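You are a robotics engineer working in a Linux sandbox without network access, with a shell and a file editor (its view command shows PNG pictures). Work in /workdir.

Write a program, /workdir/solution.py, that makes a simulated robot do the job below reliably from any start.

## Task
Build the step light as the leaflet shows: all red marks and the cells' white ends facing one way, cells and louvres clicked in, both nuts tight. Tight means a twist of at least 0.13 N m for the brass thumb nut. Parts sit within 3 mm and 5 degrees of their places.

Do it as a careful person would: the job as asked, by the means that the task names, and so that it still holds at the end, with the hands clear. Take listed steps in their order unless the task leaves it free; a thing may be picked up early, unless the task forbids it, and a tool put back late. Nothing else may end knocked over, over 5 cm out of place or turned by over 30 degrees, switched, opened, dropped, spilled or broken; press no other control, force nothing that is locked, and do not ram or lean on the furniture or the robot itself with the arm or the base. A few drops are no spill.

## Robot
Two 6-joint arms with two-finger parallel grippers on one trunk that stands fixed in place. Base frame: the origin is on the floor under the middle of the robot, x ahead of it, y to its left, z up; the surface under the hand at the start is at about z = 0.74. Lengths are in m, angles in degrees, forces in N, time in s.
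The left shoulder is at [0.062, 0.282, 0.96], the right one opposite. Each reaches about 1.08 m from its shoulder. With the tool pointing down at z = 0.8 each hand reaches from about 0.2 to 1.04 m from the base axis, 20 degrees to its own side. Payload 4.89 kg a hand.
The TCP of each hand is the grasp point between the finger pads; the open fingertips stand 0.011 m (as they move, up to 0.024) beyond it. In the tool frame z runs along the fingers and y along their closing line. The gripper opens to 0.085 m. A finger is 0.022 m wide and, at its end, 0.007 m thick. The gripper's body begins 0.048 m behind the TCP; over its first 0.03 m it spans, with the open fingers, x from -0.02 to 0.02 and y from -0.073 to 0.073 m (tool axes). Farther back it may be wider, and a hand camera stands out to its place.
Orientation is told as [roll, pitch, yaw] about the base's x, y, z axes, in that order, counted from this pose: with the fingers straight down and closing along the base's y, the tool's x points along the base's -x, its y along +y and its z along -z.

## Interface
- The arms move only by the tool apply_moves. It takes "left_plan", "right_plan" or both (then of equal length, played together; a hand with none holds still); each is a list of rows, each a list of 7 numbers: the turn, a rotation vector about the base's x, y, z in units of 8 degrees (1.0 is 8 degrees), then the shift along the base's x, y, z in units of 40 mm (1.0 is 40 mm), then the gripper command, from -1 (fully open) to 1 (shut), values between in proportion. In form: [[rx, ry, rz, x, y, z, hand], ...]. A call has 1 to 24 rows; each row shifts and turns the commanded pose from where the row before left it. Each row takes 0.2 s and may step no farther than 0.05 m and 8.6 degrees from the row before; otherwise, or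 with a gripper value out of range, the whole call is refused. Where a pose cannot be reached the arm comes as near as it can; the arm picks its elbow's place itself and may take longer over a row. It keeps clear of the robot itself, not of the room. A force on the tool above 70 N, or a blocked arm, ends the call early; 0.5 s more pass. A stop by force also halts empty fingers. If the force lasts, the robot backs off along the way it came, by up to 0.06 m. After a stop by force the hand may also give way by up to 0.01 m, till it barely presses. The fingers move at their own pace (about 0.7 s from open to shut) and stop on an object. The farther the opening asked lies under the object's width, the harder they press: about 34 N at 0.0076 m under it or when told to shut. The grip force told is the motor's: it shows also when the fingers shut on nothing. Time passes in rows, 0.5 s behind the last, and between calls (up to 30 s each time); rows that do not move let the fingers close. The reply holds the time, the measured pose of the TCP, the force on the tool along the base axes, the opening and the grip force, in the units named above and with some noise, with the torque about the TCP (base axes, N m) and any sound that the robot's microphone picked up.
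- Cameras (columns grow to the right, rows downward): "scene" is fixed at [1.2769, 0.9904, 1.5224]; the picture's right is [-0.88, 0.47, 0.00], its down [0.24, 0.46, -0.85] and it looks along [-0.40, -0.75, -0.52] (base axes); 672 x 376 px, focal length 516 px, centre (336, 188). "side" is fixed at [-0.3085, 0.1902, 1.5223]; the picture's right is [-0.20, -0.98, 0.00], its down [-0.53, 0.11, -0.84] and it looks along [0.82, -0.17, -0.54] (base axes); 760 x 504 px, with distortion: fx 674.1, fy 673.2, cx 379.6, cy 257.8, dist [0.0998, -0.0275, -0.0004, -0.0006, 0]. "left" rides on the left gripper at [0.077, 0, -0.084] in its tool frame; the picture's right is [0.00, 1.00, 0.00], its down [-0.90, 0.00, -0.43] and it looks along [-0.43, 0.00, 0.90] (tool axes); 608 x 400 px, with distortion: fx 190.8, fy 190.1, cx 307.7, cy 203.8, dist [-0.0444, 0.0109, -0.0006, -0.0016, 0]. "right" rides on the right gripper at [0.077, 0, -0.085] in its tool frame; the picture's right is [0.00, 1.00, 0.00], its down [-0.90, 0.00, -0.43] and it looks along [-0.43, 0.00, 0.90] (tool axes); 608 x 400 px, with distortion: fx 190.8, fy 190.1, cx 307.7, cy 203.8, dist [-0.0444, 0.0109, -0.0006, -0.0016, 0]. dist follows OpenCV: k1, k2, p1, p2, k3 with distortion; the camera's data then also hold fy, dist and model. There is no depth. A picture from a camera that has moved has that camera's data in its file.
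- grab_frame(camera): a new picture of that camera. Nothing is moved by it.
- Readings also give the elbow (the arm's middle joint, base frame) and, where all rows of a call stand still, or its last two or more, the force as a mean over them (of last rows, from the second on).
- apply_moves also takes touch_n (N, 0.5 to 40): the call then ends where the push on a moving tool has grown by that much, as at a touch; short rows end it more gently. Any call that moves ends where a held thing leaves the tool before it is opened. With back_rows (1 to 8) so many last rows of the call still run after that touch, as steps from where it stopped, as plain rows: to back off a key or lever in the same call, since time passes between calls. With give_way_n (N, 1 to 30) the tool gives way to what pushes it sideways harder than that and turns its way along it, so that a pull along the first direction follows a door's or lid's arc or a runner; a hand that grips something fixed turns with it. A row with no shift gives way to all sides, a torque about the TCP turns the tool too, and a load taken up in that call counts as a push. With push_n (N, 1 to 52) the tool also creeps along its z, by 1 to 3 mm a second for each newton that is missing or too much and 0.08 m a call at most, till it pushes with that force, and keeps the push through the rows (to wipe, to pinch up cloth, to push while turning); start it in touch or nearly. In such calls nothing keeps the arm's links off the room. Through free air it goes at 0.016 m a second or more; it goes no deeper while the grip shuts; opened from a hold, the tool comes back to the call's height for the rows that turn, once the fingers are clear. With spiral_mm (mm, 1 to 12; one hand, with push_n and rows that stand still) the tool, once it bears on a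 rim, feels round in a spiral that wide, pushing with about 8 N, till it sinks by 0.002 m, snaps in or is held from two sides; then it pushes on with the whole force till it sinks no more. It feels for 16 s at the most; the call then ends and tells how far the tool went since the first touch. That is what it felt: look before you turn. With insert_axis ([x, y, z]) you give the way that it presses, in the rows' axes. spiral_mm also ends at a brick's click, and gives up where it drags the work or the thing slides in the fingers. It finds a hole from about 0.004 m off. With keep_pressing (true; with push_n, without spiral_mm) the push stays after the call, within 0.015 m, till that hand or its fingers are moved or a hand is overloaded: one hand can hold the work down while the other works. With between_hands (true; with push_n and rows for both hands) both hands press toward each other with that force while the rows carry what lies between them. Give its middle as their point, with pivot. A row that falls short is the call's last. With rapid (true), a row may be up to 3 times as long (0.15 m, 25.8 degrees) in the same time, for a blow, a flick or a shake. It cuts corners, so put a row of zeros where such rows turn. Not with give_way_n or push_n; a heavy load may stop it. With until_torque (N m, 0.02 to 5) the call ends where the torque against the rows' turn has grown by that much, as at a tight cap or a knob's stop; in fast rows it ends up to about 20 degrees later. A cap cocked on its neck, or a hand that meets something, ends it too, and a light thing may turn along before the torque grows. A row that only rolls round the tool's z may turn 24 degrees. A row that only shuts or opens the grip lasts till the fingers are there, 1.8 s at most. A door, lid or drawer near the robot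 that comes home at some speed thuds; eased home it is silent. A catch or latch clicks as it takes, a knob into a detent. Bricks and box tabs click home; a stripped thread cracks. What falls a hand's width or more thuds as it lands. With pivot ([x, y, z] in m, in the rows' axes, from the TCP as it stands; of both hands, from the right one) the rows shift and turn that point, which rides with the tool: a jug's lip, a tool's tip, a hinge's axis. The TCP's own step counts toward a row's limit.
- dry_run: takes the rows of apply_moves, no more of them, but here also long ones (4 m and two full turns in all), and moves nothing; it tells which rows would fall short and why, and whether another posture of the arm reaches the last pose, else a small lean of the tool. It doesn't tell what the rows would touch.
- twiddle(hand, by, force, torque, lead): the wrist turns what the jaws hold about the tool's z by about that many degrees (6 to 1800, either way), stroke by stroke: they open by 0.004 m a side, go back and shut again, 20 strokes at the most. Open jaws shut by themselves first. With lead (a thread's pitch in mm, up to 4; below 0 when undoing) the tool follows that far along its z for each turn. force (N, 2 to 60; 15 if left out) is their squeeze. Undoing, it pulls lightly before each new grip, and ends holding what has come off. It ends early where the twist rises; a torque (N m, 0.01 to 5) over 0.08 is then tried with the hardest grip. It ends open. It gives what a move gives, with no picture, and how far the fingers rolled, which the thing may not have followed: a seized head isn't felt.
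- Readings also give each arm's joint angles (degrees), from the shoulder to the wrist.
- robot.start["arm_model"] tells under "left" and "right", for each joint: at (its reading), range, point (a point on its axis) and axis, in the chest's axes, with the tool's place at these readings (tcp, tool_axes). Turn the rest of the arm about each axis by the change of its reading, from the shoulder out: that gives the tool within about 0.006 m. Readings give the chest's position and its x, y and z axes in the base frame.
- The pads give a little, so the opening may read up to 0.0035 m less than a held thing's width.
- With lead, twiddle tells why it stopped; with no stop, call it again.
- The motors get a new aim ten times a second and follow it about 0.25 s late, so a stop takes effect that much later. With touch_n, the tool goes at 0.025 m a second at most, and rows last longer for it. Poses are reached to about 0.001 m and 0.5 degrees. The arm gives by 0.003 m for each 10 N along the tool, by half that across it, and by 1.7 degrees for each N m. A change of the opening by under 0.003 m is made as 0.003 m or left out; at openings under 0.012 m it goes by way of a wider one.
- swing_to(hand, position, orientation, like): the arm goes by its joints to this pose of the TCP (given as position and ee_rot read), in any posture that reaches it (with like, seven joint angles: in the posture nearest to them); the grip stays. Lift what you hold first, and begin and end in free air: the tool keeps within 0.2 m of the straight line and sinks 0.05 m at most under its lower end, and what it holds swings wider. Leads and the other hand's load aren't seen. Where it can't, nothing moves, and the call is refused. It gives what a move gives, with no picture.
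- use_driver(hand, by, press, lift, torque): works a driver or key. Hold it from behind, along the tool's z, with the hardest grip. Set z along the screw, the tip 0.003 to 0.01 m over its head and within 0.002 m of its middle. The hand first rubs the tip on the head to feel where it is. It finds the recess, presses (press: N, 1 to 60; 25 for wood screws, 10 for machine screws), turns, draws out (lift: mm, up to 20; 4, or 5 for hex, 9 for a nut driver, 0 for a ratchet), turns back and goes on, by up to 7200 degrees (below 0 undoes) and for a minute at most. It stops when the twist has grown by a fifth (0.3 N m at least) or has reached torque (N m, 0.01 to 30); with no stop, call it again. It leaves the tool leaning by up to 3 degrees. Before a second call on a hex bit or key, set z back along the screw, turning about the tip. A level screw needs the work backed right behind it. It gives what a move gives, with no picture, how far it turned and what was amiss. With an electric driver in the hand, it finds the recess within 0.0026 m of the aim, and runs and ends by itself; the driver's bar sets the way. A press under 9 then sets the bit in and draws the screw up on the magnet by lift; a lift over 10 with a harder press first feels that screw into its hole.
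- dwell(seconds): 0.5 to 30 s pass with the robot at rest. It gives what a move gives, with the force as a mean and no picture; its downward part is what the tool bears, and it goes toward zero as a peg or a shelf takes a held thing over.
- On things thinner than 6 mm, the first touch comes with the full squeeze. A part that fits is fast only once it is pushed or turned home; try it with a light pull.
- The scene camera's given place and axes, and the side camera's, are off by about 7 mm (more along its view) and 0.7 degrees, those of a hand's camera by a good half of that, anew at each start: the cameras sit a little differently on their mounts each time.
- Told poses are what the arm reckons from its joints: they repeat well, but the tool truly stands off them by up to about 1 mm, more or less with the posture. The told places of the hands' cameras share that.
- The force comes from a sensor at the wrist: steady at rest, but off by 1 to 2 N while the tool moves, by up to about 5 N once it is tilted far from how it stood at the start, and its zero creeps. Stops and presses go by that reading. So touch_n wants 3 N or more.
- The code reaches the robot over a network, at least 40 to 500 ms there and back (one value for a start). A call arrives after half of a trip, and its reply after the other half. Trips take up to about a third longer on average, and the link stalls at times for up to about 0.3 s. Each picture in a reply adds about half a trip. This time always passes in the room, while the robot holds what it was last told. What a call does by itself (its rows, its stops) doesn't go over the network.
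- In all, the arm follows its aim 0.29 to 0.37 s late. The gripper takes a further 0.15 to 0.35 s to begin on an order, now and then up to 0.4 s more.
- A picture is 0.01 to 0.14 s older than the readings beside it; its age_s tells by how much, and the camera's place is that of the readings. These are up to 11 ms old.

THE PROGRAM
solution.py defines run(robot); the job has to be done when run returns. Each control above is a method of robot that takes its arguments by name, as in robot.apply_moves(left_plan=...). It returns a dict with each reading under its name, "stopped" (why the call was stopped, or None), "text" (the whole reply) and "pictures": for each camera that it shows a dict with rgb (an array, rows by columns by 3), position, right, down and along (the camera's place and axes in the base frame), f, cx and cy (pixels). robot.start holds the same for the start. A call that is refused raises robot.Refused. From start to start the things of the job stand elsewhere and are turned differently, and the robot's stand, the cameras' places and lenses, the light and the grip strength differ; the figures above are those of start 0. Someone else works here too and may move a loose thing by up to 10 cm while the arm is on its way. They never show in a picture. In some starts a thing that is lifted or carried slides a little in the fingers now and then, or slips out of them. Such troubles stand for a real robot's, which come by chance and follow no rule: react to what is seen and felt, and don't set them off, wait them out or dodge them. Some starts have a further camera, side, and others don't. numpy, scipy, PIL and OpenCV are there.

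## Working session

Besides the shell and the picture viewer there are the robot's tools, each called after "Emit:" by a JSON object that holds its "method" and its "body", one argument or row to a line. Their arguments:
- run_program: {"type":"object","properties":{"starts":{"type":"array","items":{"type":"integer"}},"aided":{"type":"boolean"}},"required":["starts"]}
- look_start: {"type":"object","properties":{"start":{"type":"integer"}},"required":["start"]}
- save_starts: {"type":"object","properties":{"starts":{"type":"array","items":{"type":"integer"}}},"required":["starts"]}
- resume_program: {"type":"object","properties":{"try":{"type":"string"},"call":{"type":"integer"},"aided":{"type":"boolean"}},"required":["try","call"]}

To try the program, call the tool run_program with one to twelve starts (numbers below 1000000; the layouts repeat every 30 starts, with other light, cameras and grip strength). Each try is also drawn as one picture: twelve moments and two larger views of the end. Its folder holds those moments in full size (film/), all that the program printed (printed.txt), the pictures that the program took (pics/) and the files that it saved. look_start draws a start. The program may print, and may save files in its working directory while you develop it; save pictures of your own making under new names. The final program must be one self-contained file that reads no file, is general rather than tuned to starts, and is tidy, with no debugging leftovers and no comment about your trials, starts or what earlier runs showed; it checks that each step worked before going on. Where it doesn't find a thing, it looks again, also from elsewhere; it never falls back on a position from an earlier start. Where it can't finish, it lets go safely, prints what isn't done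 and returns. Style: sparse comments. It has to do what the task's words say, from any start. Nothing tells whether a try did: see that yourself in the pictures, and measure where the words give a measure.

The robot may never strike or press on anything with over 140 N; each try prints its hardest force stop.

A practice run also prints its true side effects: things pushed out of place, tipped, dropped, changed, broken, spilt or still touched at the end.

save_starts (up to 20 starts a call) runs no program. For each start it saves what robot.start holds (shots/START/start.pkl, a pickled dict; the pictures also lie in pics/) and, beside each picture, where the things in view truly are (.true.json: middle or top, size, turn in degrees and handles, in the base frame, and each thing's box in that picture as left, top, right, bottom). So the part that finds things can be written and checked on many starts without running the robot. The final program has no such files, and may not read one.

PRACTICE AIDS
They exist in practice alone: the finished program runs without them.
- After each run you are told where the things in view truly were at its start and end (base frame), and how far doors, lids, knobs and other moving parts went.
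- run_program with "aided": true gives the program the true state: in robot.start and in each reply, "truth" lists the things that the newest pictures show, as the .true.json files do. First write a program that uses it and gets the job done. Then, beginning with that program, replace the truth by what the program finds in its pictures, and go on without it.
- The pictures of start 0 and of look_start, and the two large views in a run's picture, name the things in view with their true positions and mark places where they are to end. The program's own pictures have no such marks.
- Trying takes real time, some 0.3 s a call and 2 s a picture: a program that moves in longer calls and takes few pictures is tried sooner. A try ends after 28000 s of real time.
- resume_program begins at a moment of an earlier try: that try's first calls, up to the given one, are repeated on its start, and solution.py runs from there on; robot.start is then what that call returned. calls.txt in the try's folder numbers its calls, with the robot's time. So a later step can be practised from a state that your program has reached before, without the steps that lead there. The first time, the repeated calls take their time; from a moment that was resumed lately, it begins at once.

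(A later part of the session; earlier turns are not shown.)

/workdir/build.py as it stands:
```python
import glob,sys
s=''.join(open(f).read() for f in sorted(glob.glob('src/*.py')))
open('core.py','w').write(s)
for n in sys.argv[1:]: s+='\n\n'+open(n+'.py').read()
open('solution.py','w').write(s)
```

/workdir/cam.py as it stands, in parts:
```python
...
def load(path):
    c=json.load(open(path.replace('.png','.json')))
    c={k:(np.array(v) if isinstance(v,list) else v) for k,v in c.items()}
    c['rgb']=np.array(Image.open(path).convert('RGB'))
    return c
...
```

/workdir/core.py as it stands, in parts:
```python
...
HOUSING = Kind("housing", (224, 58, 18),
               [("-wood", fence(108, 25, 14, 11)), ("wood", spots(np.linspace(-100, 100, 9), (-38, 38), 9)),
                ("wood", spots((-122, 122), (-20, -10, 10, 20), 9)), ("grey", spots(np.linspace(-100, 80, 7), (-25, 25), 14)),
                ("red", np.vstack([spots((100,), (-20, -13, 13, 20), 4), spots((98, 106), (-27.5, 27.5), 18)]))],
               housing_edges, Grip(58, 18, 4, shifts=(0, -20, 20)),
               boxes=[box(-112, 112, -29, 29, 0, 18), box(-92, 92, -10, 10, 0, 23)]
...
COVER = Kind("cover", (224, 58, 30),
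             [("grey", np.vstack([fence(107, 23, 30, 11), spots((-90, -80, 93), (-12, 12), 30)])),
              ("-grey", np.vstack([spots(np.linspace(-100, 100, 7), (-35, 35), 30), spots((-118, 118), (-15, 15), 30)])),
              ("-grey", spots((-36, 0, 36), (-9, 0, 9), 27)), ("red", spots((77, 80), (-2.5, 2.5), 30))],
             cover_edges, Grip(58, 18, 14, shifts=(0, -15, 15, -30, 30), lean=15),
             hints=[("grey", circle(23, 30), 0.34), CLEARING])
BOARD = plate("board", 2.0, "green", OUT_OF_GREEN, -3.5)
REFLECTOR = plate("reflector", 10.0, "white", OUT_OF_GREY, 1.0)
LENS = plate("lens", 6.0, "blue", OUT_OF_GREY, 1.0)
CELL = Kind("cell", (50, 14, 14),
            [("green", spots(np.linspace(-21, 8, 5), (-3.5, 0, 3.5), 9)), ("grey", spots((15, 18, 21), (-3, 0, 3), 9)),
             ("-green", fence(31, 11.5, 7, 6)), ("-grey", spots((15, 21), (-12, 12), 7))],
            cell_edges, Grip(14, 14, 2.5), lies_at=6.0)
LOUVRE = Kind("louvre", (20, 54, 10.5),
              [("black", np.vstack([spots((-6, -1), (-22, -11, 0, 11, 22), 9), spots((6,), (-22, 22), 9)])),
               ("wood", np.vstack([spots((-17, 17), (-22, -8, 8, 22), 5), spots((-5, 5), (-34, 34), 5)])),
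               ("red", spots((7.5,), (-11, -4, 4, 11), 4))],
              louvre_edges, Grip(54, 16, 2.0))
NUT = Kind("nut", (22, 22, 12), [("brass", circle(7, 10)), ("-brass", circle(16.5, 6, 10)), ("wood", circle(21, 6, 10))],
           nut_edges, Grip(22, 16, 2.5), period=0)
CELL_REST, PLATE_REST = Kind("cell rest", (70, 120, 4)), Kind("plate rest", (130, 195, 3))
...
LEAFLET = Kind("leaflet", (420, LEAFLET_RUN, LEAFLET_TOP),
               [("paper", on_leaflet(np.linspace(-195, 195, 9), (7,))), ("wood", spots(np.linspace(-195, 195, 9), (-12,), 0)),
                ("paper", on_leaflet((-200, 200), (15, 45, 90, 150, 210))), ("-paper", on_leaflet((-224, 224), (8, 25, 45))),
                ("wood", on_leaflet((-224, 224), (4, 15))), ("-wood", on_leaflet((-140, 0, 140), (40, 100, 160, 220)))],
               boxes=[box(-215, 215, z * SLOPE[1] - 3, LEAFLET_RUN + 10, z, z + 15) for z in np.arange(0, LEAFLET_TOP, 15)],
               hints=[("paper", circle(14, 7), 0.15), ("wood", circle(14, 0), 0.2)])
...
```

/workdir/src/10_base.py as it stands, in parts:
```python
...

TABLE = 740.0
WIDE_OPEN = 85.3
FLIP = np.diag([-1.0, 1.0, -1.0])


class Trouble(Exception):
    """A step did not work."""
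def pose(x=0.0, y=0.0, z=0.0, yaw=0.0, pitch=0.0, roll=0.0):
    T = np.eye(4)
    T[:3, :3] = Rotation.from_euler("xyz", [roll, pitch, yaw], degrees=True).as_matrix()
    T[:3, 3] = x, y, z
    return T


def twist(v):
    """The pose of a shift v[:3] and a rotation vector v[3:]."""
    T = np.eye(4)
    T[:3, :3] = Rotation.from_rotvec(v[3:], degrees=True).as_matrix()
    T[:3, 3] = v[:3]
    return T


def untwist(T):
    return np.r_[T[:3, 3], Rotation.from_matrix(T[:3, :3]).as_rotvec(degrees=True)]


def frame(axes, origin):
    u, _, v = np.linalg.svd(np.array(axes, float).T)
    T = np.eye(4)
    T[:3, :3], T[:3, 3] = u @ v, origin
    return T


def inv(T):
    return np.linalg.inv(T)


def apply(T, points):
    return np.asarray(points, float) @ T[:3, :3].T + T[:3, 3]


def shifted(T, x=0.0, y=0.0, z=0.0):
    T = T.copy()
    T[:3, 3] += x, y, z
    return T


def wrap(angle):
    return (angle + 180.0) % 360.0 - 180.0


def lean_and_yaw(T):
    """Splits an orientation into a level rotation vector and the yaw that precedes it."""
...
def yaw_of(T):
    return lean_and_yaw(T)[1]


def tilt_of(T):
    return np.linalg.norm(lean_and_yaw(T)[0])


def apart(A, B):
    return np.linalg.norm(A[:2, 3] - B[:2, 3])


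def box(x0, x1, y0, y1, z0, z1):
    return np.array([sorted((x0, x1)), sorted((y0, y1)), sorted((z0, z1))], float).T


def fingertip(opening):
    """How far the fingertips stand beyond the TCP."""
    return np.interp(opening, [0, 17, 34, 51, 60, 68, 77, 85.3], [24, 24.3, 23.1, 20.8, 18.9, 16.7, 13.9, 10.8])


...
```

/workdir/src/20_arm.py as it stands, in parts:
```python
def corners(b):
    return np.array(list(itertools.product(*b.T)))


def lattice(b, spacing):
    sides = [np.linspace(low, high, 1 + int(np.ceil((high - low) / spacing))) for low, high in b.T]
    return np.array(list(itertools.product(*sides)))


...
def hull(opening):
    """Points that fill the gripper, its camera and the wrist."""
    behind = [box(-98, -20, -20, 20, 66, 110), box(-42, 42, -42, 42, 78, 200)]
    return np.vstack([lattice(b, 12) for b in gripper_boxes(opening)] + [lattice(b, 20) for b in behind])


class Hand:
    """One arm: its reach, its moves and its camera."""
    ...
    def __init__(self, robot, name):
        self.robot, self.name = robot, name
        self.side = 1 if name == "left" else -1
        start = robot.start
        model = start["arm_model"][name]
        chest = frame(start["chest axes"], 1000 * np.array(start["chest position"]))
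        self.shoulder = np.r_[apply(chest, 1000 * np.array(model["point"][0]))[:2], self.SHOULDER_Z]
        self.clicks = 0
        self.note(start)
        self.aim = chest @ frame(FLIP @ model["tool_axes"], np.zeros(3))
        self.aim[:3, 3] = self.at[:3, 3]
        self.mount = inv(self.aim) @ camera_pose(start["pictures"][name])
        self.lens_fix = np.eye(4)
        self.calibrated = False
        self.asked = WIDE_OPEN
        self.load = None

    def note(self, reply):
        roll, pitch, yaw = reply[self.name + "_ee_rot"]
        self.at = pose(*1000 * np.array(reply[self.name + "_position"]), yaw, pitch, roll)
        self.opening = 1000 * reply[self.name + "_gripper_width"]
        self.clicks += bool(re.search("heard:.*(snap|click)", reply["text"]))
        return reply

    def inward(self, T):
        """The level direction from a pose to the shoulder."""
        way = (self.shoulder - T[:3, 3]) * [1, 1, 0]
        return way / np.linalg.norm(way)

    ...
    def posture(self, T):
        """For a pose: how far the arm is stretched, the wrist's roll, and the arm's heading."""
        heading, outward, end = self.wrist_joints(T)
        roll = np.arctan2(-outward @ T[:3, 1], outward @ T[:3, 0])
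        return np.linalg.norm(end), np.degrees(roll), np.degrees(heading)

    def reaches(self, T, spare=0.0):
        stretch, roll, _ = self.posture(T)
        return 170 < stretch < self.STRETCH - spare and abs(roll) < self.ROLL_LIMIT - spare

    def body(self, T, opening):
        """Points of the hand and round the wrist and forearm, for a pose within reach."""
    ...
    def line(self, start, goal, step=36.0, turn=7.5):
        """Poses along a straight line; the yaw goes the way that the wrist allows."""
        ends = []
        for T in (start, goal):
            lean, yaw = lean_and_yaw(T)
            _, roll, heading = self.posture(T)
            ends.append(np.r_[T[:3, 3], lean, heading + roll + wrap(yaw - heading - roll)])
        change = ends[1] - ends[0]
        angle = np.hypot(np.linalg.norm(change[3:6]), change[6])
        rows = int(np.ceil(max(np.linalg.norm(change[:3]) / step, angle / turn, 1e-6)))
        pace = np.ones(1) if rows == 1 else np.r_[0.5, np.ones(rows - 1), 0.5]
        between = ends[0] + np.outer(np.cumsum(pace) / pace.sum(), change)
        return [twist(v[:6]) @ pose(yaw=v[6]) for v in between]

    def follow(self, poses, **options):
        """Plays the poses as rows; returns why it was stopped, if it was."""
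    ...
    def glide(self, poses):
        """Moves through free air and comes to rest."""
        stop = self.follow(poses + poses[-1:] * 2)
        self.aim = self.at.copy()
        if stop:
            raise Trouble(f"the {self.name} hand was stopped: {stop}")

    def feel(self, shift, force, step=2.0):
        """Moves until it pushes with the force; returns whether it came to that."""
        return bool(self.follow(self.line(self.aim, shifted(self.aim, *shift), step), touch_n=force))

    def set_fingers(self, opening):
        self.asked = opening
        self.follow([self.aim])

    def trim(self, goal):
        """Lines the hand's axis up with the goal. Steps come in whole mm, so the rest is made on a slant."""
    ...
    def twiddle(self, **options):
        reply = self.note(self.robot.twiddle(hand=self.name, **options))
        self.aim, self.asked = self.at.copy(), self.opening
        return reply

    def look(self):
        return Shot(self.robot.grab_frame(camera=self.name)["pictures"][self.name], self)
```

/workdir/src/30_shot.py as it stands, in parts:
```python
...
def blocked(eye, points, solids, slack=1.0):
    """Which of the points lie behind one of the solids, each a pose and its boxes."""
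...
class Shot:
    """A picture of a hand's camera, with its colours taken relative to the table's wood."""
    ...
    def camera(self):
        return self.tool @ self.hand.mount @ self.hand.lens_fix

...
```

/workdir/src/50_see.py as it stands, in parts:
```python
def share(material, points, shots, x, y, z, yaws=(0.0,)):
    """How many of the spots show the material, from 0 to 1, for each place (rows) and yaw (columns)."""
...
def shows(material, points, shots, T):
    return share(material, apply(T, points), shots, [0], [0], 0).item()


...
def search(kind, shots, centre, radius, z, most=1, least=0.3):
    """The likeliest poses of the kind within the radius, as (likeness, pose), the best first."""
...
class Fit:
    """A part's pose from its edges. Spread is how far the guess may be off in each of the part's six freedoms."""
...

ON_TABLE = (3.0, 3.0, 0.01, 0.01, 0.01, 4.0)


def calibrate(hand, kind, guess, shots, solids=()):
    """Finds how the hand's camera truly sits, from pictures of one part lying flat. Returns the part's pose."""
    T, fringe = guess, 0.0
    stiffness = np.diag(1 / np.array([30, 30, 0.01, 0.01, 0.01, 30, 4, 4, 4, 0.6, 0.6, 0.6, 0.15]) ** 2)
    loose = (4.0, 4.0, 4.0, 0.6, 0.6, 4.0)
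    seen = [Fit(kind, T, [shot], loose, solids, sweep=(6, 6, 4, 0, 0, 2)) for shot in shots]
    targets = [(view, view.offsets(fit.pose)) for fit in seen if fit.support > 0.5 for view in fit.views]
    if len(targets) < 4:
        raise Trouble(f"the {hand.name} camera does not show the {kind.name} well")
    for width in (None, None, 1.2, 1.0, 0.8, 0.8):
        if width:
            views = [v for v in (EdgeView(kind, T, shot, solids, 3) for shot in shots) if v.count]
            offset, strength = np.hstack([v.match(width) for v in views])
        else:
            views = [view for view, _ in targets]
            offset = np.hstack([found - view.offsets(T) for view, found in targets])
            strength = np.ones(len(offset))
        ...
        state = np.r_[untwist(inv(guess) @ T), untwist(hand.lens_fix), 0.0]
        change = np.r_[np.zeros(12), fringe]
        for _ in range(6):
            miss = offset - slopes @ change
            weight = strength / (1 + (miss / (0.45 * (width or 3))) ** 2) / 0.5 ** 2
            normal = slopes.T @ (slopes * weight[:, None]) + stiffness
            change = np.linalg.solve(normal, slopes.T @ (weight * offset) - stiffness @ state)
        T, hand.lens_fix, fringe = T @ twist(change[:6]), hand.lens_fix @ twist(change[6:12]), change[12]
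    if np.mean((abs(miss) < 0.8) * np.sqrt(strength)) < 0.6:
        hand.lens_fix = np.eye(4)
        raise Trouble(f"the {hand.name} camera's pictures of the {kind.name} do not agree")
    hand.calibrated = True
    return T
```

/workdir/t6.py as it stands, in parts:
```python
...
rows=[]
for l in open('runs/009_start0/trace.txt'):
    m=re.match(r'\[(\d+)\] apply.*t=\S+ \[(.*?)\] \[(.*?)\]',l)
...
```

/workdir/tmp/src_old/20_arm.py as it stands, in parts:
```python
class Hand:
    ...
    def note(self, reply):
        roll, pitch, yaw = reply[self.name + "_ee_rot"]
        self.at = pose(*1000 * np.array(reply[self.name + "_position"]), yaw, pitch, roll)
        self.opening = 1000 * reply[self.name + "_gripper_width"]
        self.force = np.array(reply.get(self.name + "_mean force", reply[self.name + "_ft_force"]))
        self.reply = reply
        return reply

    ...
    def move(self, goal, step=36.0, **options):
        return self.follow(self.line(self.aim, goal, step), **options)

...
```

```bash
cd /workdir && python3 - <<'E'
p='src/20_arm.py'; s=open(p).read()
s=s.replace('''            ends.append(np.r_[T[:3, 3], lean, heading + roll + wrap(yaw - heading - roll)])''','''            ends.append(np.r_[T[:3, 3], lean @ pose(yaw=yaw)[:3, :3], heading + roll + wrap(yaw - heading - roll)])''')
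s=s.replace('''        return [twist(v[:6]) @ pose(yaw=v[6]) for v in between]''','''        return [pose(*v[:3], yaw=v[6]) @ twist(np.r_[0, 0, 0, v[3:6]]) for v in between]''')
s=s.replace('''    def feel(self, shift, force, step=2.0):
        """Moves until it pushes with the force; returns whether it came to that."""
        return bool(self.follow(self.line(self.aim, shifted(self.aim, *shift), step), touch_n=force))

    def set_fingers(self, opening):
        self.asked = opening
        self.follow([self.aim])
''','''    def feel(self, goal, force, step, first=()):
        """Moves towards the goal until it pushes with the force; returns whether it came to that."""
        start = first[-1] if first else self.aim
        return bool(self.follow([*first, *self.line(start, goal, step, 2.0)], touch_n=force))

    def ease(self):
        """Takes the push off."""
        self.follow([self.at.copy()] * 2)

    def set_fingers(self, opening):
        self.asked = opening
        self.follow([self.aim] * 2)

    def holds(self, kind):
        return -5 < self.opening - kind.grip.width < 2.5

    def raised(self, T):
        """The pose, lifted until hand and load pass over the parts on the table."""
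        low = apply(T, np.vstack([hull(round(min(self.opening, self.asked))), self.load_points()]))[:, 2].min()
        return shifted(T, z=max(0, TABLE + HEADROOM - low))

    def load_points(self):
        return apply(self.load.in_hand, lattice(self.load.kind.boxes[0], 25)) if self.load else np.zeros((0, 3))

    def drawn_in(self, T, limit=160):
        """The pose, drawn towards the shoulder until it is within reach."""
        for by in range(0, limit, 5):
            U = shifted(T, *by * self.inward(T))
            if self.reaches(U, 3):
                return U
        return None
''')
s=s.replace('''        self.clicks = 0
''','''        self.home = pose(340, 470 * self.side, 1100)
        self.clicks = 0
''')
open(p,'w').write(s)
p='src/10_base.py'; s=open(p).read()
s=s.replace("TABLE = 740.0\n","TABLE = 740.0\nHEADROOM = 72.0\n")
open(p,'w').write(s)
E
cat > src/60_table.py <<'E'


class Slot:
    """A part's place in the housing's frame.

    The part may first touch at mouth above its seat; stopped lower than inside, it has found its way in.
    """

    def __init__(self, kind, x, z, mouth, inside, clicks=False):
        self.kind, self.pose, self.mouth, self.inside, self.clicks = kind, pose(x, 0, z), mouth, inside, clicks


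SLOTS = ([Slot(CELL, x, 8.0, 16, 17.5, clicks=True) for x in (-57, 0, 57)]
         + [Slot(BOARD, 0, 24.1, 20, 2), Slot(REFLECTOR, 0, 27.3, 17, 2), Slot(LENS, 0, 37.3, 7, 2), Slot(COVER, 0, 18.0, 14, 2)]
         + [Slot(LOUVRE, x, 48.0, 5, 2.8, clicks=True) for x in (-54, -18, 18, 54)]
         + [Slot(NUT, x, 48.0, 10, 7.7) for x in (-101, 101)])


class Thing:
    def __init__(self, kind, T):
        self.kind, self.pose, self.in_hand, self.lost = kind, T, None, False


class Relief:
    """How high the solids stand, on a grid of 2 mm."""

    def __init__(self, solids, margin):
        self.height = np.full((1000, 750), TABLE - 1, np.float32)
        blocks = [apply(T, corners(b + np.outer([-1, 1], [margin, margin, 0]))) for T, boxes in solids for b in boxes]
        for block in sorted(blocks, key=lambda points: points[:, 2].max()):
            cv2.fillConvexPoly(self.height, cv2.convexHull(self.cells(block)), float(block[:, 2].max()))

    @staticmethod
    def cells(points):
        return np.rint(points[:, :2] / 2 + [0, 500]).astype(np.int32).clip(0, [749, 999])

    def clear(self, points):
        column, row = self.cells(points).T
        return bool((points[:, 2] > self.height[row, column]).all())


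class Table:
    """What is known of the table: the things on it, and the slots that are filled."""

    def __init__(self):
        self.things, self.filled, self.overview = [], [], []
        self.housing = None

    def add(self, kind, T):
        self.things.append(Thing(kind, T))
        return self.things[-1]

    def all_of(self, kind):
        return [thing for thing in self.things if thing.kind is kind]

    def goal(self, slot):
        return self.housing.pose @ slot.pose

    def solids(self, *without):
        standing = [thing for thing in self.things if thing not in without and thing.in_hand is None and not thing.lost]
        built = self.filled if self.housing in standing else []
        return [(thing.pose, thing.kind.boxes) for thing in standing] + [(self.goal(slot), slot.kind.boxes) for slot in built]

    def beside(self, thing):
        """The solids that may hide a part from close by."""
        return [(T, boxes) for T, boxes in self.solids(thing, *self.all_of(LEAFLET)) if apart(T, thing.pose) < 230]

    def relief(self, *without, margin=2.5):
        return Relief(self.solids(*without), margin)

    def sightings(self, kind, shots, z, centre=None, radius=380, least=0.3):
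        """Where the pictures show the kind, as (likeness, pose), the surest first."""
        leaflets = [(thing.pose, LEAFLET.boxes) for thing in self.all_of(LEAFLET)]
        found = []
        for shot in shots:
            eye = shot.camera[:3, 3]
            middle = (eye + 200 * shot.camera[:3, 2])[:2] if centre is None else centre
            found += [f for f in search(kind, [shot], middle, radius, z, 6, least) if not blocked(eye, f[1][None, :3, 3], leaflets)[0]]
        found.sort(key=lambda f: -f[0])
        merged = []
        while found:
            score, T = found[0]
            same = [f for f in found if apart(f[1], T) < 22]
            found = [f for f in found if apart(f[1], T) >= 22]
            T[:2, 3] = np.mean([U[:2, 3] for other, U in same if other > score - 0.15], axis=0)
            merged.append((score + 0.2 * sum(f[0] for f in same[1:3]), T))
        return sorted(merged, key=lambda f: -f[0])

    def free_places(self, thing):
        """Poses on the bare table with room round the part, the nearest first."""
        x, y = [g.ravel() for g in np.meshgrid(np.arange(350, 950, 25.0), np.arange(-600, 601, 25.0))]
        yaws = yaw_of(thing.pose) + np.array(sorted(range(-165, 181, 15), key=abs))
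        length, width = thing.kind.size[:2] / 2 + 24
        ground = lattice(box(-length, length, -width, width, 0, 0), 18)
        bare = np.hstack([share("wood", ground, self.overview, x, y, TABLE, [yaw]) for yaw in yaws]) > 0.93
        relief = self.relief(thing)
        cost = np.hypot(x - thing.pose[0, 3], y - thing.pose[1, 3])[:, None] + abs(yaws - yaws[0])
        for i, k in sorted(np.argwhere(bare), key=lambda index: cost[tuple(index)]):
            T = pose(x[i], y[i], TABLE, yaws[k])
            if relief.clear(apply(T, ground)):
                yield T

    def register(self, shots):
        """Measures where the assembly stands; returns whether it was seen where it was expected."""
        top = next((slot for slot in self.filled if slot.kind is COVER), Slot(HOUSING, 0, 0, 0, 0))
        others = self.solids(self.housing, *self.all_of(LEAFLET))
        others += [(self.goal(slot), slot.kind.boxes) for slot in self.filled if slot.pose[2, 3] > top.pose[2, 3] + 20]
        fit = Fit(top.kind, self.goal(top), shots, ON_TABLE, others, sweep=(4, 4, 0, 0, 0, 2))
        if fit.support > 0.5:
            self.housing.pose = fit.pose @ inv(top.pose)
        return fit.support > 0.5
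E
cat > src/70_plan.py <<'E'


STEEPEST = 35


class Way:
    """A way to take a part: the hand, the part's pose as it is to be counted, and the hand's pose in its frame."""

    def __init__(self, cost, hand, T, hold):
        self.cost, self.hand, self.pose, self.hold = cost, hand, T, hold


@functools.lru_cache(maxsize=None)
def holds(kind, lean):
    """Poses of the hand in the part's frame, each with how awkward it is."""
    grip, found = kind.grip, []
    for pitch, shift, yaw in itertools.product(range(-lean, lean + 1, 5), grip.shifts, (0, 180)):
        tips = grip.tips + 11 * abs(np.sin(np.radians(pitch)))
        found.append((abs(pitch) + abs(shift) / 3, pose(shift, 0, tips, yaw, pitch) @ pose(z=fingertip(grip.width))))
    return found


def fits(hand, G, opening, relief, spare=6):
    return hand.reaches(G, spare) and hand.reaches(shifted(G, z=HEADROOM), spare) and relief.clear(hand.body(G, opening))


def ways_to_take(hands, kind, T, lean, relief):
    found = []
    for hand, (cost, hold), U in itertools.product(hands, holds(kind, lean), kind.turns(T)):
        G = U @ hold
        G[2, 3] += max(0, TABLE + 0.5 - (U[2, 3] + kind.grip.tips))
        if fits(hand, G, kind.grip.width + kind.grip.room, relief):
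            stretch, roll, _ = hand.posture(G)
            away = apart(hand.aim, hand.home) < 20
            found.append(Way(cost + abs(roll) / 40 + max(0, stretch - 770) / 15 + 4 * away, hand, U, inv(U) @ G))
    return found


def best_way(ways, kind, goal, relief, spare):
    """The easiest of the ways by which the part can also be put at the goal."""
    good = [way for way in ways if fits(way.hand, goal @ way.hold, kind.grip.width + 10, relief, spare)]
    return min(good, key=lambda way: way.cost + abs(way.hand.posture(goal @ way.hold)[1]) / 40, default=None)


def pressing_pose(hand, start, end, relief):
    """A pose in which the shut fingers' tip touches the start, and from which it can go on to the end."""
    axis = np.cross([0, 0, 1], hand.inward(pose(*start)))
    facing = np.degrees(np.arctan2(*-hand.inward(pose(*start))[1::-1]))
    for lean, turn in itertools.product(range(0, 50, 5), (0, 90, -90, 160, -160, 135, -135)):
        G = twist(np.r_[0, 0, 0, lean * axis]) @ pose(yaw=facing + turn)
        tip = apply(G, corners(box(-11, 11, -7, 7, -24, -24)))
        lowest = tip[tip[:, 2] < tip[:, 2].min() + 1.5]
        G[:3, 3] = start - np.r_[lowest[:, :2].mean(0), lowest[:, 2].min()]
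        if all(fits(hand, shifted(G, *k * (end - start) + [0, 0, 2]), 0, relief, 3) for k in np.linspace(0, 1, 4)):
            return G
    return None
E
cat > src/80_job.py <<'E'


class Builder:
    def __init__(self, robot):
        self.hands = [Hand(robot, "left"), Hand(robot, "right")]
        self.table = Table()

    # Moving about

    def travel(self, hand, goal):
        for other in self.hands:
            if other is not hand:
                self.park(other)
        self.go(hand, goal)

    def park(self, hand):
        if apart(hand.aim, hand.home) > 20:
            self.go(hand, hand.home)

    def go(self, hand, goal):
        """Rises, then goes to above the goal by a way that is clear."""
        start, goal = hand.raised(hand.aim), hand.raised(goal)
        relief = self.table.relief(margin=0)
        first, last = [shifted(T, *120 * hand.inward(T) + [0, 0, 30]) for T in (start, goal)]
        for via in ([], [first], [last], [first, last], [first, pose(520, 150 * hand.side, 950), last]):
            stops = [start, *via, goal]
            path = [hand.raised(T) for A, B in zip(stops, stops[1:]) for T in hand.line(A, B)]
            if all(hand.reaches(T) and relief.clear(np.vstack([hand.body(T, hand.opening), apply(T, hand.load_points())]))
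                   for T in path):
                rise = hand.line(hand.aim, start, 25) if start[2, 3] > hand.aim[2, 3] + 2 else []
                return hand.glide(rise + path)
        raise Trouble(f"no clear way for the {hand.name} hand")

    def views(self, hand, poses):
        """Pictures from those of the poses that can be reached."""
        shots, relief = [], self.table.relief(margin=8)
        for T in poses:
            T = hand.drawn_in(hand.raised(T))
            if T is not None and relief.clear(np.vstack([hand.body(T, hand.opening), apply(T, hand.load_points())])):
                self.travel(hand, T)
                shots.append(hand.look())
        return shots

    def nearest_hand(self, T):
        return min(self.hands, key=lambda hand: np.linalg.norm(hand.shoulder - T[:3, 3]))

    def viewpoint(self, hand, T, yaw, height):
        """An upright pose over a place; if that is too far, the hand looks sideways from nearer by."""
        V = pose(*T[:2, 3], TABLE + height, yaw)
        if hand.drawn_in(V, 35) is None:
            heading = hand.posture(V)[2]
            V = pose(*T[:2, 3], TABLE + height + 20, heading + (90 if wrap(yaw - heading) > 0 else -90))
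        return V

    # Finding things

    def look_round(self, offset=0):
        shots = []
        for hand in self.hands[::-1]:
            hand.asked = WIDE_OPEN
            y = hand.side * (230 + offset)
            shots += self.views(hand, [pose(520, y, 1060), pose(740, y, 1060), pose(850, y, 1060, pitch=-15)])
        return shots

    def discover(self, kind, count):
        """Finds the things of a kind in the overview, looking again from elsewhere if some are missing."""
        table = self.table
        for offset in (-130, 130, None):
            if kind is LEAFLET:
                found = search(LEAFLET, table.overview, (800, 0), 750, TABLE)
            else:
                found = table.sightings(kind, table.overview, TABLE + kind.lies_at)
            found = [T for score, T in found[:count] if score > 0.68]
            if len(found) == count:
                return [table.add(kind, T) for T in found]
            if offset:
                table.overview += self.look_round(offset)
        raise Trouble(f"not every {kind.name} was found")

    def survey(self):
        table = self.table
        table.overview = self.look_round()
        self.discover(LEAFLET, 1)
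        table.housing, = self.discover(HOUSING, 1)
        cover, = self.discover(COVER, 1)
        for hand in self.hands:
            self.tune(hand, [table.housing, cover])
        for shot in table.overview:
            shot.plan_view = None
        for kind in (CELL, BOARD, REFLECTOR, LENS, LOUVRE, NUT):
            self.discover(kind, sum(slot.kind is kind for slot in SLOTS))
        for rest, kinds in ((CELL_REST, [CELL]), (PLATE_REST, [BOARD, REFLECTOR, LENS])):
            poses = [thing.pose for thing in table.things if thing.kind in kinds]
            table.add(rest, pose(*np.mean(poses, axis=0)[:2, 3], TABLE, yaw_of(poses[0])))

    def tune(self, hand, things):
        """Calibrates a hand's camera on the housing or, failing that, on the cover."""
        for thing in things:
            G = min((thing.pose, thing.pose @ pose(yaw=180)), key=lambda T: abs(hand.posture(T)[1]))
            shots = self.views(hand, [G @ V for V in CALIBRATION_VIEWS])
            found = search(thing.kind, shots[:2], G[:2, 3], 130, TABLE, least=0.5) if len(shots) > 3 else []
            if found and calibrate(hand, thing, found[0][1], shots, self.table.beside(thing)):
                return

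    def inspect(self, hand, thing, yaw):
        """Measures a loose part from close above."""
        kind, T = thing.kind, thing.pose
        shots = self.views(hand, [self.viewpoint(hand, T, yaw, 95 + kind.size[2] / 2)])
        found = search(kind, shots, T[:2, 3], 20, T[2, 3], least=0.35) if shots else []
        if found:
            turned = min(kind.turns(found[0][1]), key=lambda U: abs(wrap(yaw_of(U) - yaw_of(T))))
            fit = Fit(kind, turned if kind.period else shifted(T, *(turned - T)[:3, 3]), shots, ON_TABLE,
                      self.table.beside(thing), sweep=(3, 3, 0, 0, 0, 4))
            if fit.support > 0.4:
                thing.pose = fit.pose
                if apart(fit.pose, T) > 12 or abs(wrap(yaw_of(fit.pose) - yaw_of(T))) > 12:
                    raise Trouble(f"the {kind.name} has been moved")
                return shots
        thing.lost = True
        raise Trouble(f"the {kind.name} is not where it was")

    def find_again(self, thing):
        """Looks for a part round where it was last, then all over the table."""
        table, kind, T = self.table, thing.kind, thing.pose
        hand = self.nearest_hand(T)
        hand.asked = WIDE_OPEN
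        known = [other.pose for other in table.all_of(kind) if other is not thing and not other.lost]
        known += [table.goal(slot) for slot in table.filled if slot.kind is kind]
        heading = hand.posture(T)[2]
        for spread in ([0], [-90, 90], None):
            if spread:
                shots = self.views(hand, [self.viewpoint(hand, T @ pose(y=y), heading, 200) for y in spread])
            else:
                shots = self.look_round()
            found = [f for z in {0.0, kind.lies_at}
                     for f in table.sightings(kind, shots, TABLE + z, T[:2, 3] if spread else None, 190 if spread else 380)
                     if f[0] > 0.6 and all(apart(f[1], U) > 13 for U in known)]
            if found:
                thing.pose, thing.lost = max(found, key=lambda f: f[0])[1], False
                return
        raise Trouble(f"the {kind.name} cannot be found")

    # Taking and putting down

    def pick(self, thing, way):
        hand, kind, grip = way.hand, thing.kind, thing.kind.grip
        hand.asked = grip.width + grip.room
        thing.pose = way.pose
        shots = self.inspect(hand, thing, yaw_of(way.pose @ way.hold))
        self.travel(hand, thing.pose @ way.hold)
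        over = kind.size[2] - grip.tips + 8
        blocked_early = hand.feel(shifted(thing.pose @ way.hold, z=over), 6, 5)
        shots.append(hand.look())
        fit = Fit(kind, thing.pose, shots[-1:], ON_TABLE, self.table.beside(thing), sweep=(2, 2, 0, 0, 0, 2))
        if blocked_early or fit.support < 0.35 or apart(fit.pose, thing.pose) > 5:
            thing.lost = True
            raise Trouble(f"the {kind.name} is no longer under the hand")
        thing.pose = Fit(kind, fit.pose, shots, ON_TABLE, self.table.beside(thing)).pose
        G = thing.pose @ way.hold
        hand.aim = hand.at.copy()
        if hand.feel(G, 6, 4, first=hand.line(hand.aim, shifted(G, z=over), 4, 2)) and hand.at[2, 3] > G[2, 3] + 1.5:
            thing.lost = True
            raise Trouble(f"the fingers met something at the {kind.name}")
        hand.set_fingers(grip.width - 9)
        if not hand.holds(kind):
            hand.set_fingers(grip.width + grip.room)
            thing.lost = True
            raise Trouble(f"the fingers did not get the {kind.name}")
        seen = inv(hand.at) @ thing.pose
        lean, yaw = lean_and_yaw(seen)
        thing.in_hand = pose(seen[0, 3], 0, seen[2, 3], pitch=lean[1]) @ pose(yaw=180 * round(yaw / 180))
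        hand.load = thing

    def release(self, hand):
        thing, hand.load = hand.load, None
        thing.pose, thing.in_hand = hand.at @ thing.in_hand, None
        hand.set_fingers(thing.kind.grip.width + 10)
        hand.glide(hand.line(hand.aim, hand.raised(hand.aim), 20))

    def set_down(self, hand, T):
        thing = hand.load
        G = T @ inv(thing.in_hand)
        self.travel(hand, G)
        if not hand.feel(shifted(G, z=8), 5, 5):
            hand.feel(shifted(G, z=-3), 5, 2)
        hand.ease()
        self.release(hand)
        thing.pose = pose(*thing.pose[:2, 3], T[2, 3], yaw_of(thing.pose))

    def way_into(self, slot, T, reliefs):
        hands = [hand for hand in self.hands if hand.calibrated]
        ways = ways_to_take(hands, slot.kind, T, slot.kind.grip.lean, reliefs[0])
        return best_way(ways, slot.kind, self.table.goal(slot), reliefs[1], 12)

    def relay(self, thing, will_do):
        """Moves a part to the nearest free place that will do; returns whether there is one."""
        ways = ways_to_take(self.hands, thing.kind, thing.pose, STEEPEST, self.table.relief())
        ways = [way for hand in self.hands for way in sorted((w for w in ways if w.hand is hand), key=lambda w: w.cost)[:6]]
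        relief = self.table.relief(thing)
        for T in self.table.free_places(thing) if ways else []:
            way = best_way(ways, thing.kind, T, relief, 12)
            if way and will_do(T):
                self.pick(thing, way)
                self.set_down(way.hand, T)
                return True
        return False

    def slide(self, thing, will_do):
        """Draws a part sideways towards an arm with the fingertips; returns whether there is room for that."""
        table, kind = self.table, thing.kind
        hand = self.nearest_hand(thing.pose)
        hand.asked = WIDE_OPEN
        self.inspect(hand, thing, hand.posture(thing.pose)[2] + 1)
        T, relief, far = thing.pose, table.relief(thing), 0
        side = np.sign(T[:3, 1] @ hand.inward(T))
        rails = inv(table.all_of(PLATE_REST)[0].pose)
        for step in range(10, 150, 5):
            U = T @ pose(y=side * step)
            if not relief.clear(apply(U, lattice(kind.boxes[0], 10))) or (T[2, 3] > TABLE + 8 and abs((rails @ U)[1, 3]) > 72):
                break
            far = step
            if step > 25 and will_do(U @ pose(y=-side * 20)):
                break
        start = apply(T, [0, side * (kind.size[1] / 2 - 11), kind.size[2]])
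        shift = side * far * T[:3, 1]
        G = pressing_pose(hand, start, start + shift, table.relief()) if far else None
        if G is None:
            return False
        hand.asked = 0
        self.travel(hand, G)
        if not hand.feel(shifted(G, z=6), 5, 5) and hand.feel(shifted(G, z=-5), 4, 1.5) and abs((hand.at - G)[2, 3]) < 3:
            pressed = shifted(hand.at, z=-2)
            hand.follow([pressed, pressed] + hand.line(pressed, shifted(pressed, *shift), 7))
            thing.pose = T @ pose(y=side * far)
        self.go(hand, hand.aim)
        hand.asked = WIDE_OPEN
        self.inspect(hand, thing, yaw_of(hand.aim))
        return True

    def fetch(self, slot):
        """Takes a part for the slot, having brought it within reach if need be; returns the hand."""
        table = self.table
        for _ in range(4):
            for thing in table.all_of(slot.kind):
                if thing.lost:
                    self.find_again(thing)
            reliefs = table.relief(), table.relief(table.housing)
            options = [(self.way_into(slot, thing.pose, reliefs), thing) for thing in table.all_of(slot.kind)]
            way, thing = min(options, key=lambda option: option[0].cost if option[0] else np.inf)
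            if way:
                self.pick(thing, way)
                return way.hand
            reliefs = table.relief(thing), table.relief(table.housing, thing)
            means = (self.slide, self.relay) if thing.pose[2, 3] > TABLE + 8 else (self.relay, self.slide)
            if not any(move(thing, lambda T: self.way_into(slot, T, reliefs)) for move in means):
                break
        raise Trouble(f"the {slot.kind.name} cannot be brought within reach")

    def make_workable(self):
        """Moves the housing if one of its slots is beyond the arms."""
        table = self.table
        relief = table.relief(*[thing for thing in table.things if thing.kind is not LEAFLET])
        by_plates = self.nearest_hand(table.all_of(PLATE_REST)[0].pose)

        def workable(B, spare):
            return all(any(hand.calibrated and fits(hand, B @ slot.pose @ hold, slot.kind.grip.width, relief, spare)
                           for hand in ([by_plates] if slot.kind.lies_at > 8 else self.hands) for _, hold in holds(slot.kind, 0))
                       for slot in SLOTS[::-1])

        if not workable(table.housing.pose, 14) and not self.relay(table.housing, lambda B: workable(B, 40)):
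            raise Trouble("the housing cannot be brought within reach")

    # Building

    def sight(self, hand, slot):
        """Measures the assembly from both sides, and how the load sits in the fingers."""
        table, thing = self.table, hand.load
        B = table.housing.pose
        G = slot.pose @ inv(thing.in_hand)
        if G[0, 3] * G[0, 0] < 0:
            G[0, 3] = 0
        aside = 80 if slot.kind is COVER else 60
        poses = sorted((B @ shifted(G, y=y, z=5) for y in (-aside, aside)), key=lambda T: apart(T, hand.aim))
        shots = self.views(hand, poses)
        if len(shots) < 2:
            shots += self.views(hand, [B @ shifted(G, z=20)])
        self.check_load(hand, shots)
        if not table.register(shots):
            table.housing.lost = True
            raise Trouble("the housing is not where it was")

    def check_load(self, hand, shots):
        thing = hand.load
        kind, long = thing.kind, thing.kind.size[0] > 100
        if not hand.holds(kind):
            raise Trouble(f"the {kind.name} has left the fingers")
        spread = (3, 0.5, 1, 0.3, 1.5, 0.4) if long else (2, 0.4, 0.05, 0.05, 0.05, 0.4)
        found = [(Fit(kind, shot.tool @ thing.in_hand, [shot], spread, sweep=(3, 0, 0, 0, 0, 0)), shot) for shot in shots]
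        fit, shot = found[-1] if found[-1][0].support > 0.8 * found[0][0].support else found[0]
        slip = untwist(inv(shot.tool @ thing.in_hand) @ fit.pose)
        if fit.support < 0.4 or (not long and np.linalg.norm(slip[:3]) > 1.6):
            raise Trouble(f"the {kind.name} has slid in the fingers")
        thing.in_hand = inv(shot.tool) @ fit.pose

    def lower(self, hand, G, slot):
        """Lowers the load into its slot, with the hand at G when it is seated; returns whether it went in."""
        upright = tilt_of(G) < 1.5
        gap = lambda: hand.at[2, 3] - G[2, 3]
        mark = lambda: G if upright else shifted(G, z=gap())
        down = lambda T, height: shifted(T, *(T[:3, 2] if upright else np.array([0, 0, 1])) * (height - gap()))
        self.travel(hand, G)
        hand.trim(mark())
        clicks = hand.clicks
        if not hand.feel(down(hand.at, slot.mouth + 3), 8, 5):
            hand.aim = hand.at.copy()
            lined_up = hand.at @ pose(*np.round((inv(hand.at) @ mark())[:2, 3]))
            hand.feel(down(lined_up, -4), 8, 2, first=[lined_up])
        if not -2 < gap() < slot.inside:
            return False
        for force in (20, 32) if slot.clicks else ():
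            if hand.clicks == clicks or gap() > 1.5:
                hand.ease()
                hand.feel(down(hand.at, -0.3 * force), force, 3)
        hand.ease()
        return not slot.clicks or (hand.clicks > clicks and gap() < 2.5)

    def tighten(self, hand, G):
        """Runs the nut down and tightens it."""
        height, turns = hand.at[2, 3] - G[2, 3], 0.0
        nut, hand.load = hand.load, None
        nut.pose, nut.in_hand = G @ nut.in_hand, None
        for _ in range(6):
            text = hand.twiddle(by=720, force=15, torque=NUT_TORQUE, lead=1.0)["text"]
            turns += float(re.search(r"fingers rolled: (-?[\d.]+)", text).group(1)) / 360
            if "rose to the torque" in text:
                break
            hand.glide(hand.line(hand.aim, shifted(G, z=max(0, height - turns))))
        hand.glide(hand.line(hand.aim, hand.raised(hand.aim), 20))
        return "rose to the torque" in text and turns > 3

    def fill(self, slot):
        table = self.table
        hand = self.fetch(slot)
        thing = hand.load
        for nudge in ((0, 0), (0, 0), (0.8, 0), (-0.8, 0)):
            self.sight(hand, slot)
            G = table.goal(slot) @ pose(*nudge) @ inv(thing.in_hand)
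            if self.lower(hand, G, slot):
                break
            hand.ease()
        else:
            raise Trouble(f"the {slot.kind.name} does not go in")
        if slot.kind is not NUT:
            self.release(hand)
        elif not self.tighten(hand, G):
            thing.lost = True
            raise Trouble("the nut does not tighten")
        if shows(*slot.kind.looks[0], [hand.look()], table.goal(slot)) < 0.5:
            thing.lost = True
            raise Trouble(f"the {slot.kind.name} is not seen in its place")
        table.things.remove(thing)
        table.filled.append(slot)

    def empty_hands(self):
        """Puts back what a hand still holds, or notes that it is gone."""
        for hand in self.hands:
            thing = hand.load
            if thing:
                hand.set_fingers(hand.asked)
                if hand.holds(thing.kind):
                    self.set_down(hand, thing.pose)
                else:
                    below = hand.at @ thing.in_hand
                    thing.pose = pose(*below[:2, 3], TABLE, yaw_of(below))
                    hand.load, thing.in_hand, thing.lost = None, None, True
            if hand.raised(hand.aim)[2, 3] > hand.aim[2, 3] + 2:
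                hand.glide(hand.line(hand.aim, hand.raised(hand.aim), 20))

    def persist(self, step, *arguments):
        """Tries a step several times, tidying up in between."""
        for attempt in range(7):
            try:
                self.empty_hands()
                if self.table.housing.lost:
                    self.find_again(self.table.housing)
                return step(*arguments)
            except Trouble as trouble:
                print(f"{trouble}; trying again" if attempt < 6 else trouble)
        raise Trouble("giving up")

    def build(self):
        self.survey()
        self.persist(self.make_workable)
        for slot in SLOTS:
            self.persist(self.fill, slot)

    def finish(self):
        self.empty_hands()
        for hand in self.hands:
            self.park(hand)


def run(robot):
    builder = Builder(robot)
    for stage in (builder.build, builder.finish):
        try:
            stage()
        except (Trouble, robot.Refused) as trouble:
            print(trouble)
    missing = [slot.kind.name for slot in SLOTS if slot not in builder.table.filled]
    print("Not done: " + ", ".join(missing) if missing else "The step light is built.")
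E
python3 - <<'E'
p='/workdir/src/50_see.py'; s=open(p).read()
s=s.replace('''def calibrate(hand, kind, guess, shots, solids=()):
    """Finds how the hand's camera truly sits, from pictures of one part lying flat. Returns the part's pose."""
    T, fringe = guess, 0.0''','''CALIBRATION_VIEWS = [pose(20, 0, 100), pose(60, 0, 170), pose(30, 60, 95), pose(10, -50, 95, pitch=-20),
                     pose(0, 70, 100, yaw=90), pose(0, -70, 100, yaw=-90)]


def calibrate(hand, thing, guess, shots, solids):
    """Finds how the hand's camera truly sits, and where a part lies, from pictures of it. Returns whether they agree."""
    kind, T, fringe = thing.kind, guess, 0.0''')
s=s.replace('''        raise Trouble(f"the {hand.name} camera does not show the {kind.name} well")''','''        return False''')
i=s.index("    if np.mean((abs(miss) < 0.8) * np.sqrt(strength)) < 0.6:")
s=s[:i]+'''    hand.calibrated = np.mean((abs(miss) < 0.8) * np.sqrt(strength)) > 0.6
    if hand.calibrated:
        thing.pose = T
    else:
        hand.lens_fix = np.eye(4)
    return hand.calibrated
'''
s=s.replace("ON_TABLE = (3.0, 3.0, 0.01, 0.01, 0.01, 4.0)\n\n\n","ON_TABLE = (3.0, 3.0, 0.01, 0.01, 0.01, 4.0)\n")
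open(p,'w').write(s)
p='/workdir/src/10_base.py'; s=open(p).read()
s=s.replace("WIDE_OPEN = 85.3\n","WIDE_OPEN = 85.3\nNUT_TORQUE = 0.18\n")
open(p,'w').write(s)
E
python3 build.py && python3 -c "import core"
```

```text
(no output)
```

```bash
cd /workdir && cat > devlog.py <<'E'
import pickle,types,traceback,time as _time
np.set_printoptions(suppress=True,linewidth=250,precision=2)
def brief(T): return np.round(np.r_[T[:3,3],yaw_of(T),lean_and_yaw(T)[0][:2]],2)
SPY=[None]
def say(*a):
    if SPY[0]: SPY[0].say(*a)
class Spy:
    """Development proxy: logs calls and keeps pictures."""
    def __init__(s,robot):
        s.r=robot; s.start=robot.start; s.Refused=robot.Refused; s.n=0; s.f=open('trace.txt','w'); s.shots=[]; s.truth=robot.start.get('truth'); s.states=[]; SPY[0]=s
    def say(s,*a):
        print(f'[{s.n}]',*a,file=s.f,flush=True)
    def __getattr__(s,name):
        def call(**k):
            s.n+=1
            r=getattr(s.r,name)(**k)
            if r.get('truth') is not None: s.truth=r['truth']
            if name!='grab_frame':
                h=k.get('hand') or ('left' if 'left_plan' in k else 'right')
                o={a:b for a,b in k.items() if not a.endswith('plan')}
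                rows=len(k.get(h+'_plan',[]))
                extra=[l[:170] for l in r['text'].split('\n') if l.strip() and not l.startswith(('clock','left_','right_','chest','left joints','right joints','stops so far'))]
                g=lambda key:r.get(h+'_'+key)
                s.say('   ',name[:5],h[0],rows,o or '',f"t={r.get('clock')}",np.round(1000*np.array(g('position')),1),g('ee_rot'),'F',g('mean force') or g('ft_force'),'M',g('torque'),'w',round(1000*g('gripper_width'),1),g('gripper_force'),' | '.join(extra).replace('the force on the tool changed by as much as was asked; the commanded pose now lies on the row','TOUCH').split("TOUCH's")[0])
            else: s.say('    frame',k['camera'],'#',len(s.shots))
            return r
        return call
def look(self):
    r=self.robot.grab_frame(camera=self.name)['pictures'][self.name]
    load=self.load and (self.load.kind.name,self.load.in_hand.copy())
    pic=dict(r); pic['rgb']=cv2.imencode('.jpg',r['rgb'],[cv2.IMWRITE_JPEG_QUALITY,97,cv2.IMWRITE_JPEG_SAMPLING_FACTOR,cv2.IMWRITE_JPEG_SAMPLING_FACTOR_444])[1]
    self.robot.shots.append(dict(hand=self.name,pic=pic,opening=self.opening,mount=self.mount,fix=self.lens_fix.copy(),load=load,call=self.robot.n,aim=self.aim.copy(),at=self.at.copy(),truth=self.robot.truth))
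    s=Shot(r,self); s.index=len(self.robot.shots)-1
    return s
Hand.look=look
FITS=[]
_fit=Fit.__init__
def fit_init(self,kind,guess,shots,spread,solids=(),sweep=None):
    _fit(self,kind,guess,shots,spread,solids,sweep)
    ids=[getattr(s,'index',None) for s in shots]
    FITS.append(dict(kind=kind.name,guess=guess,shots=ids,spread=spread,solids=list(solids),sweep=sweep,pose=self.pose,support=self.support))
    if spread[0]!=4.0: say('  fit',len(FITS)-1,kind.name,ids,brief(self.pose),'d',untwist(inv(guess)@self.pose),'sup %.2f n %d'%(self.support,self.count),'err',self.error[[0,1,5]])
Fit.__init__=fit_init
def _show(a):
    if isinstance(a,Hand): return a.name
    if isinstance(a,Thing): return a.kind.name+str(brief(a.pose))
    if isinstance(a,Slot): return f'{a.kind.name}@{a.pose[0,3]:.0f}'
    if isinstance(a,Kind): return a.name
    if isinstance(a,Way): return f'{a.hand.name} cost {a.cost:.1f} hold {brief(a.hold)}'
    if isinstance(a,np.ndarray) and a.shape==(4,4): return str(brief(a))
    if isinstance(a,list): return ' '.join(_show(b) for b in a if isinstance(b,Thing))
    return '' if callable(a) else str(a)[:40]
def _wrap(name):
    f=getattr(Builder,name)
    def g(self,*a):
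        say(name.upper(),*map(_show,a))
        try: r=f(self,*a)
        except Trouble as t:
            say('TROUBLE in',name,t); raise
        if name=='lower': say(' lower ->',r,untwist(inv(a[1])@a[0].at))
        elif name=='tune': say(' tuned',a[0].calibrated,untwist(a[0].lens_fix),*map(_show,a[1]))
        elif r is not None: say(' ',name,'->',_show(r))
        return r
    setattr(Builder,name,g)
for _n in ('fill','pick','relay','slide','set_down','find_again','lower','tighten','tune','discover'): _wrap(_n)
_trim=Hand.trim
def trim(self,goal):
    _trim(self,goal); say(' trimmed',untwist(inv(self.at)@goal))
Hand.trim=trim
_shows=shows
def shows(*a):
    r=_shows(*a); say(' shows',a[0],'%.2f'%r); return r
def spied(job):
    def run(robot):
        s=Spy(robot)
        try: job(s)
        except Exception:
            say(traceback.format_exc()); print(traceback.format_exc()[-600:])
        finally:
            pickle.dump(s.shots,open('log.pkl','wb')); pickle.dump(FITS,open('fits.pkl','wb'))
    return run
E
cat > xs.py <<'E'
def _job(r):
    b=Builder(r); b.survey()
    pickle.dump([(t.kind.name,t.pose) for t in b.table.things],open('things.pkl','wb'))
run=spied(_job)
E
cat > xf.py <<'E'
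run=spied(run)
E
python3 build.py devlog xs && python3 -c "import solution"
```

```text
(no output)
```

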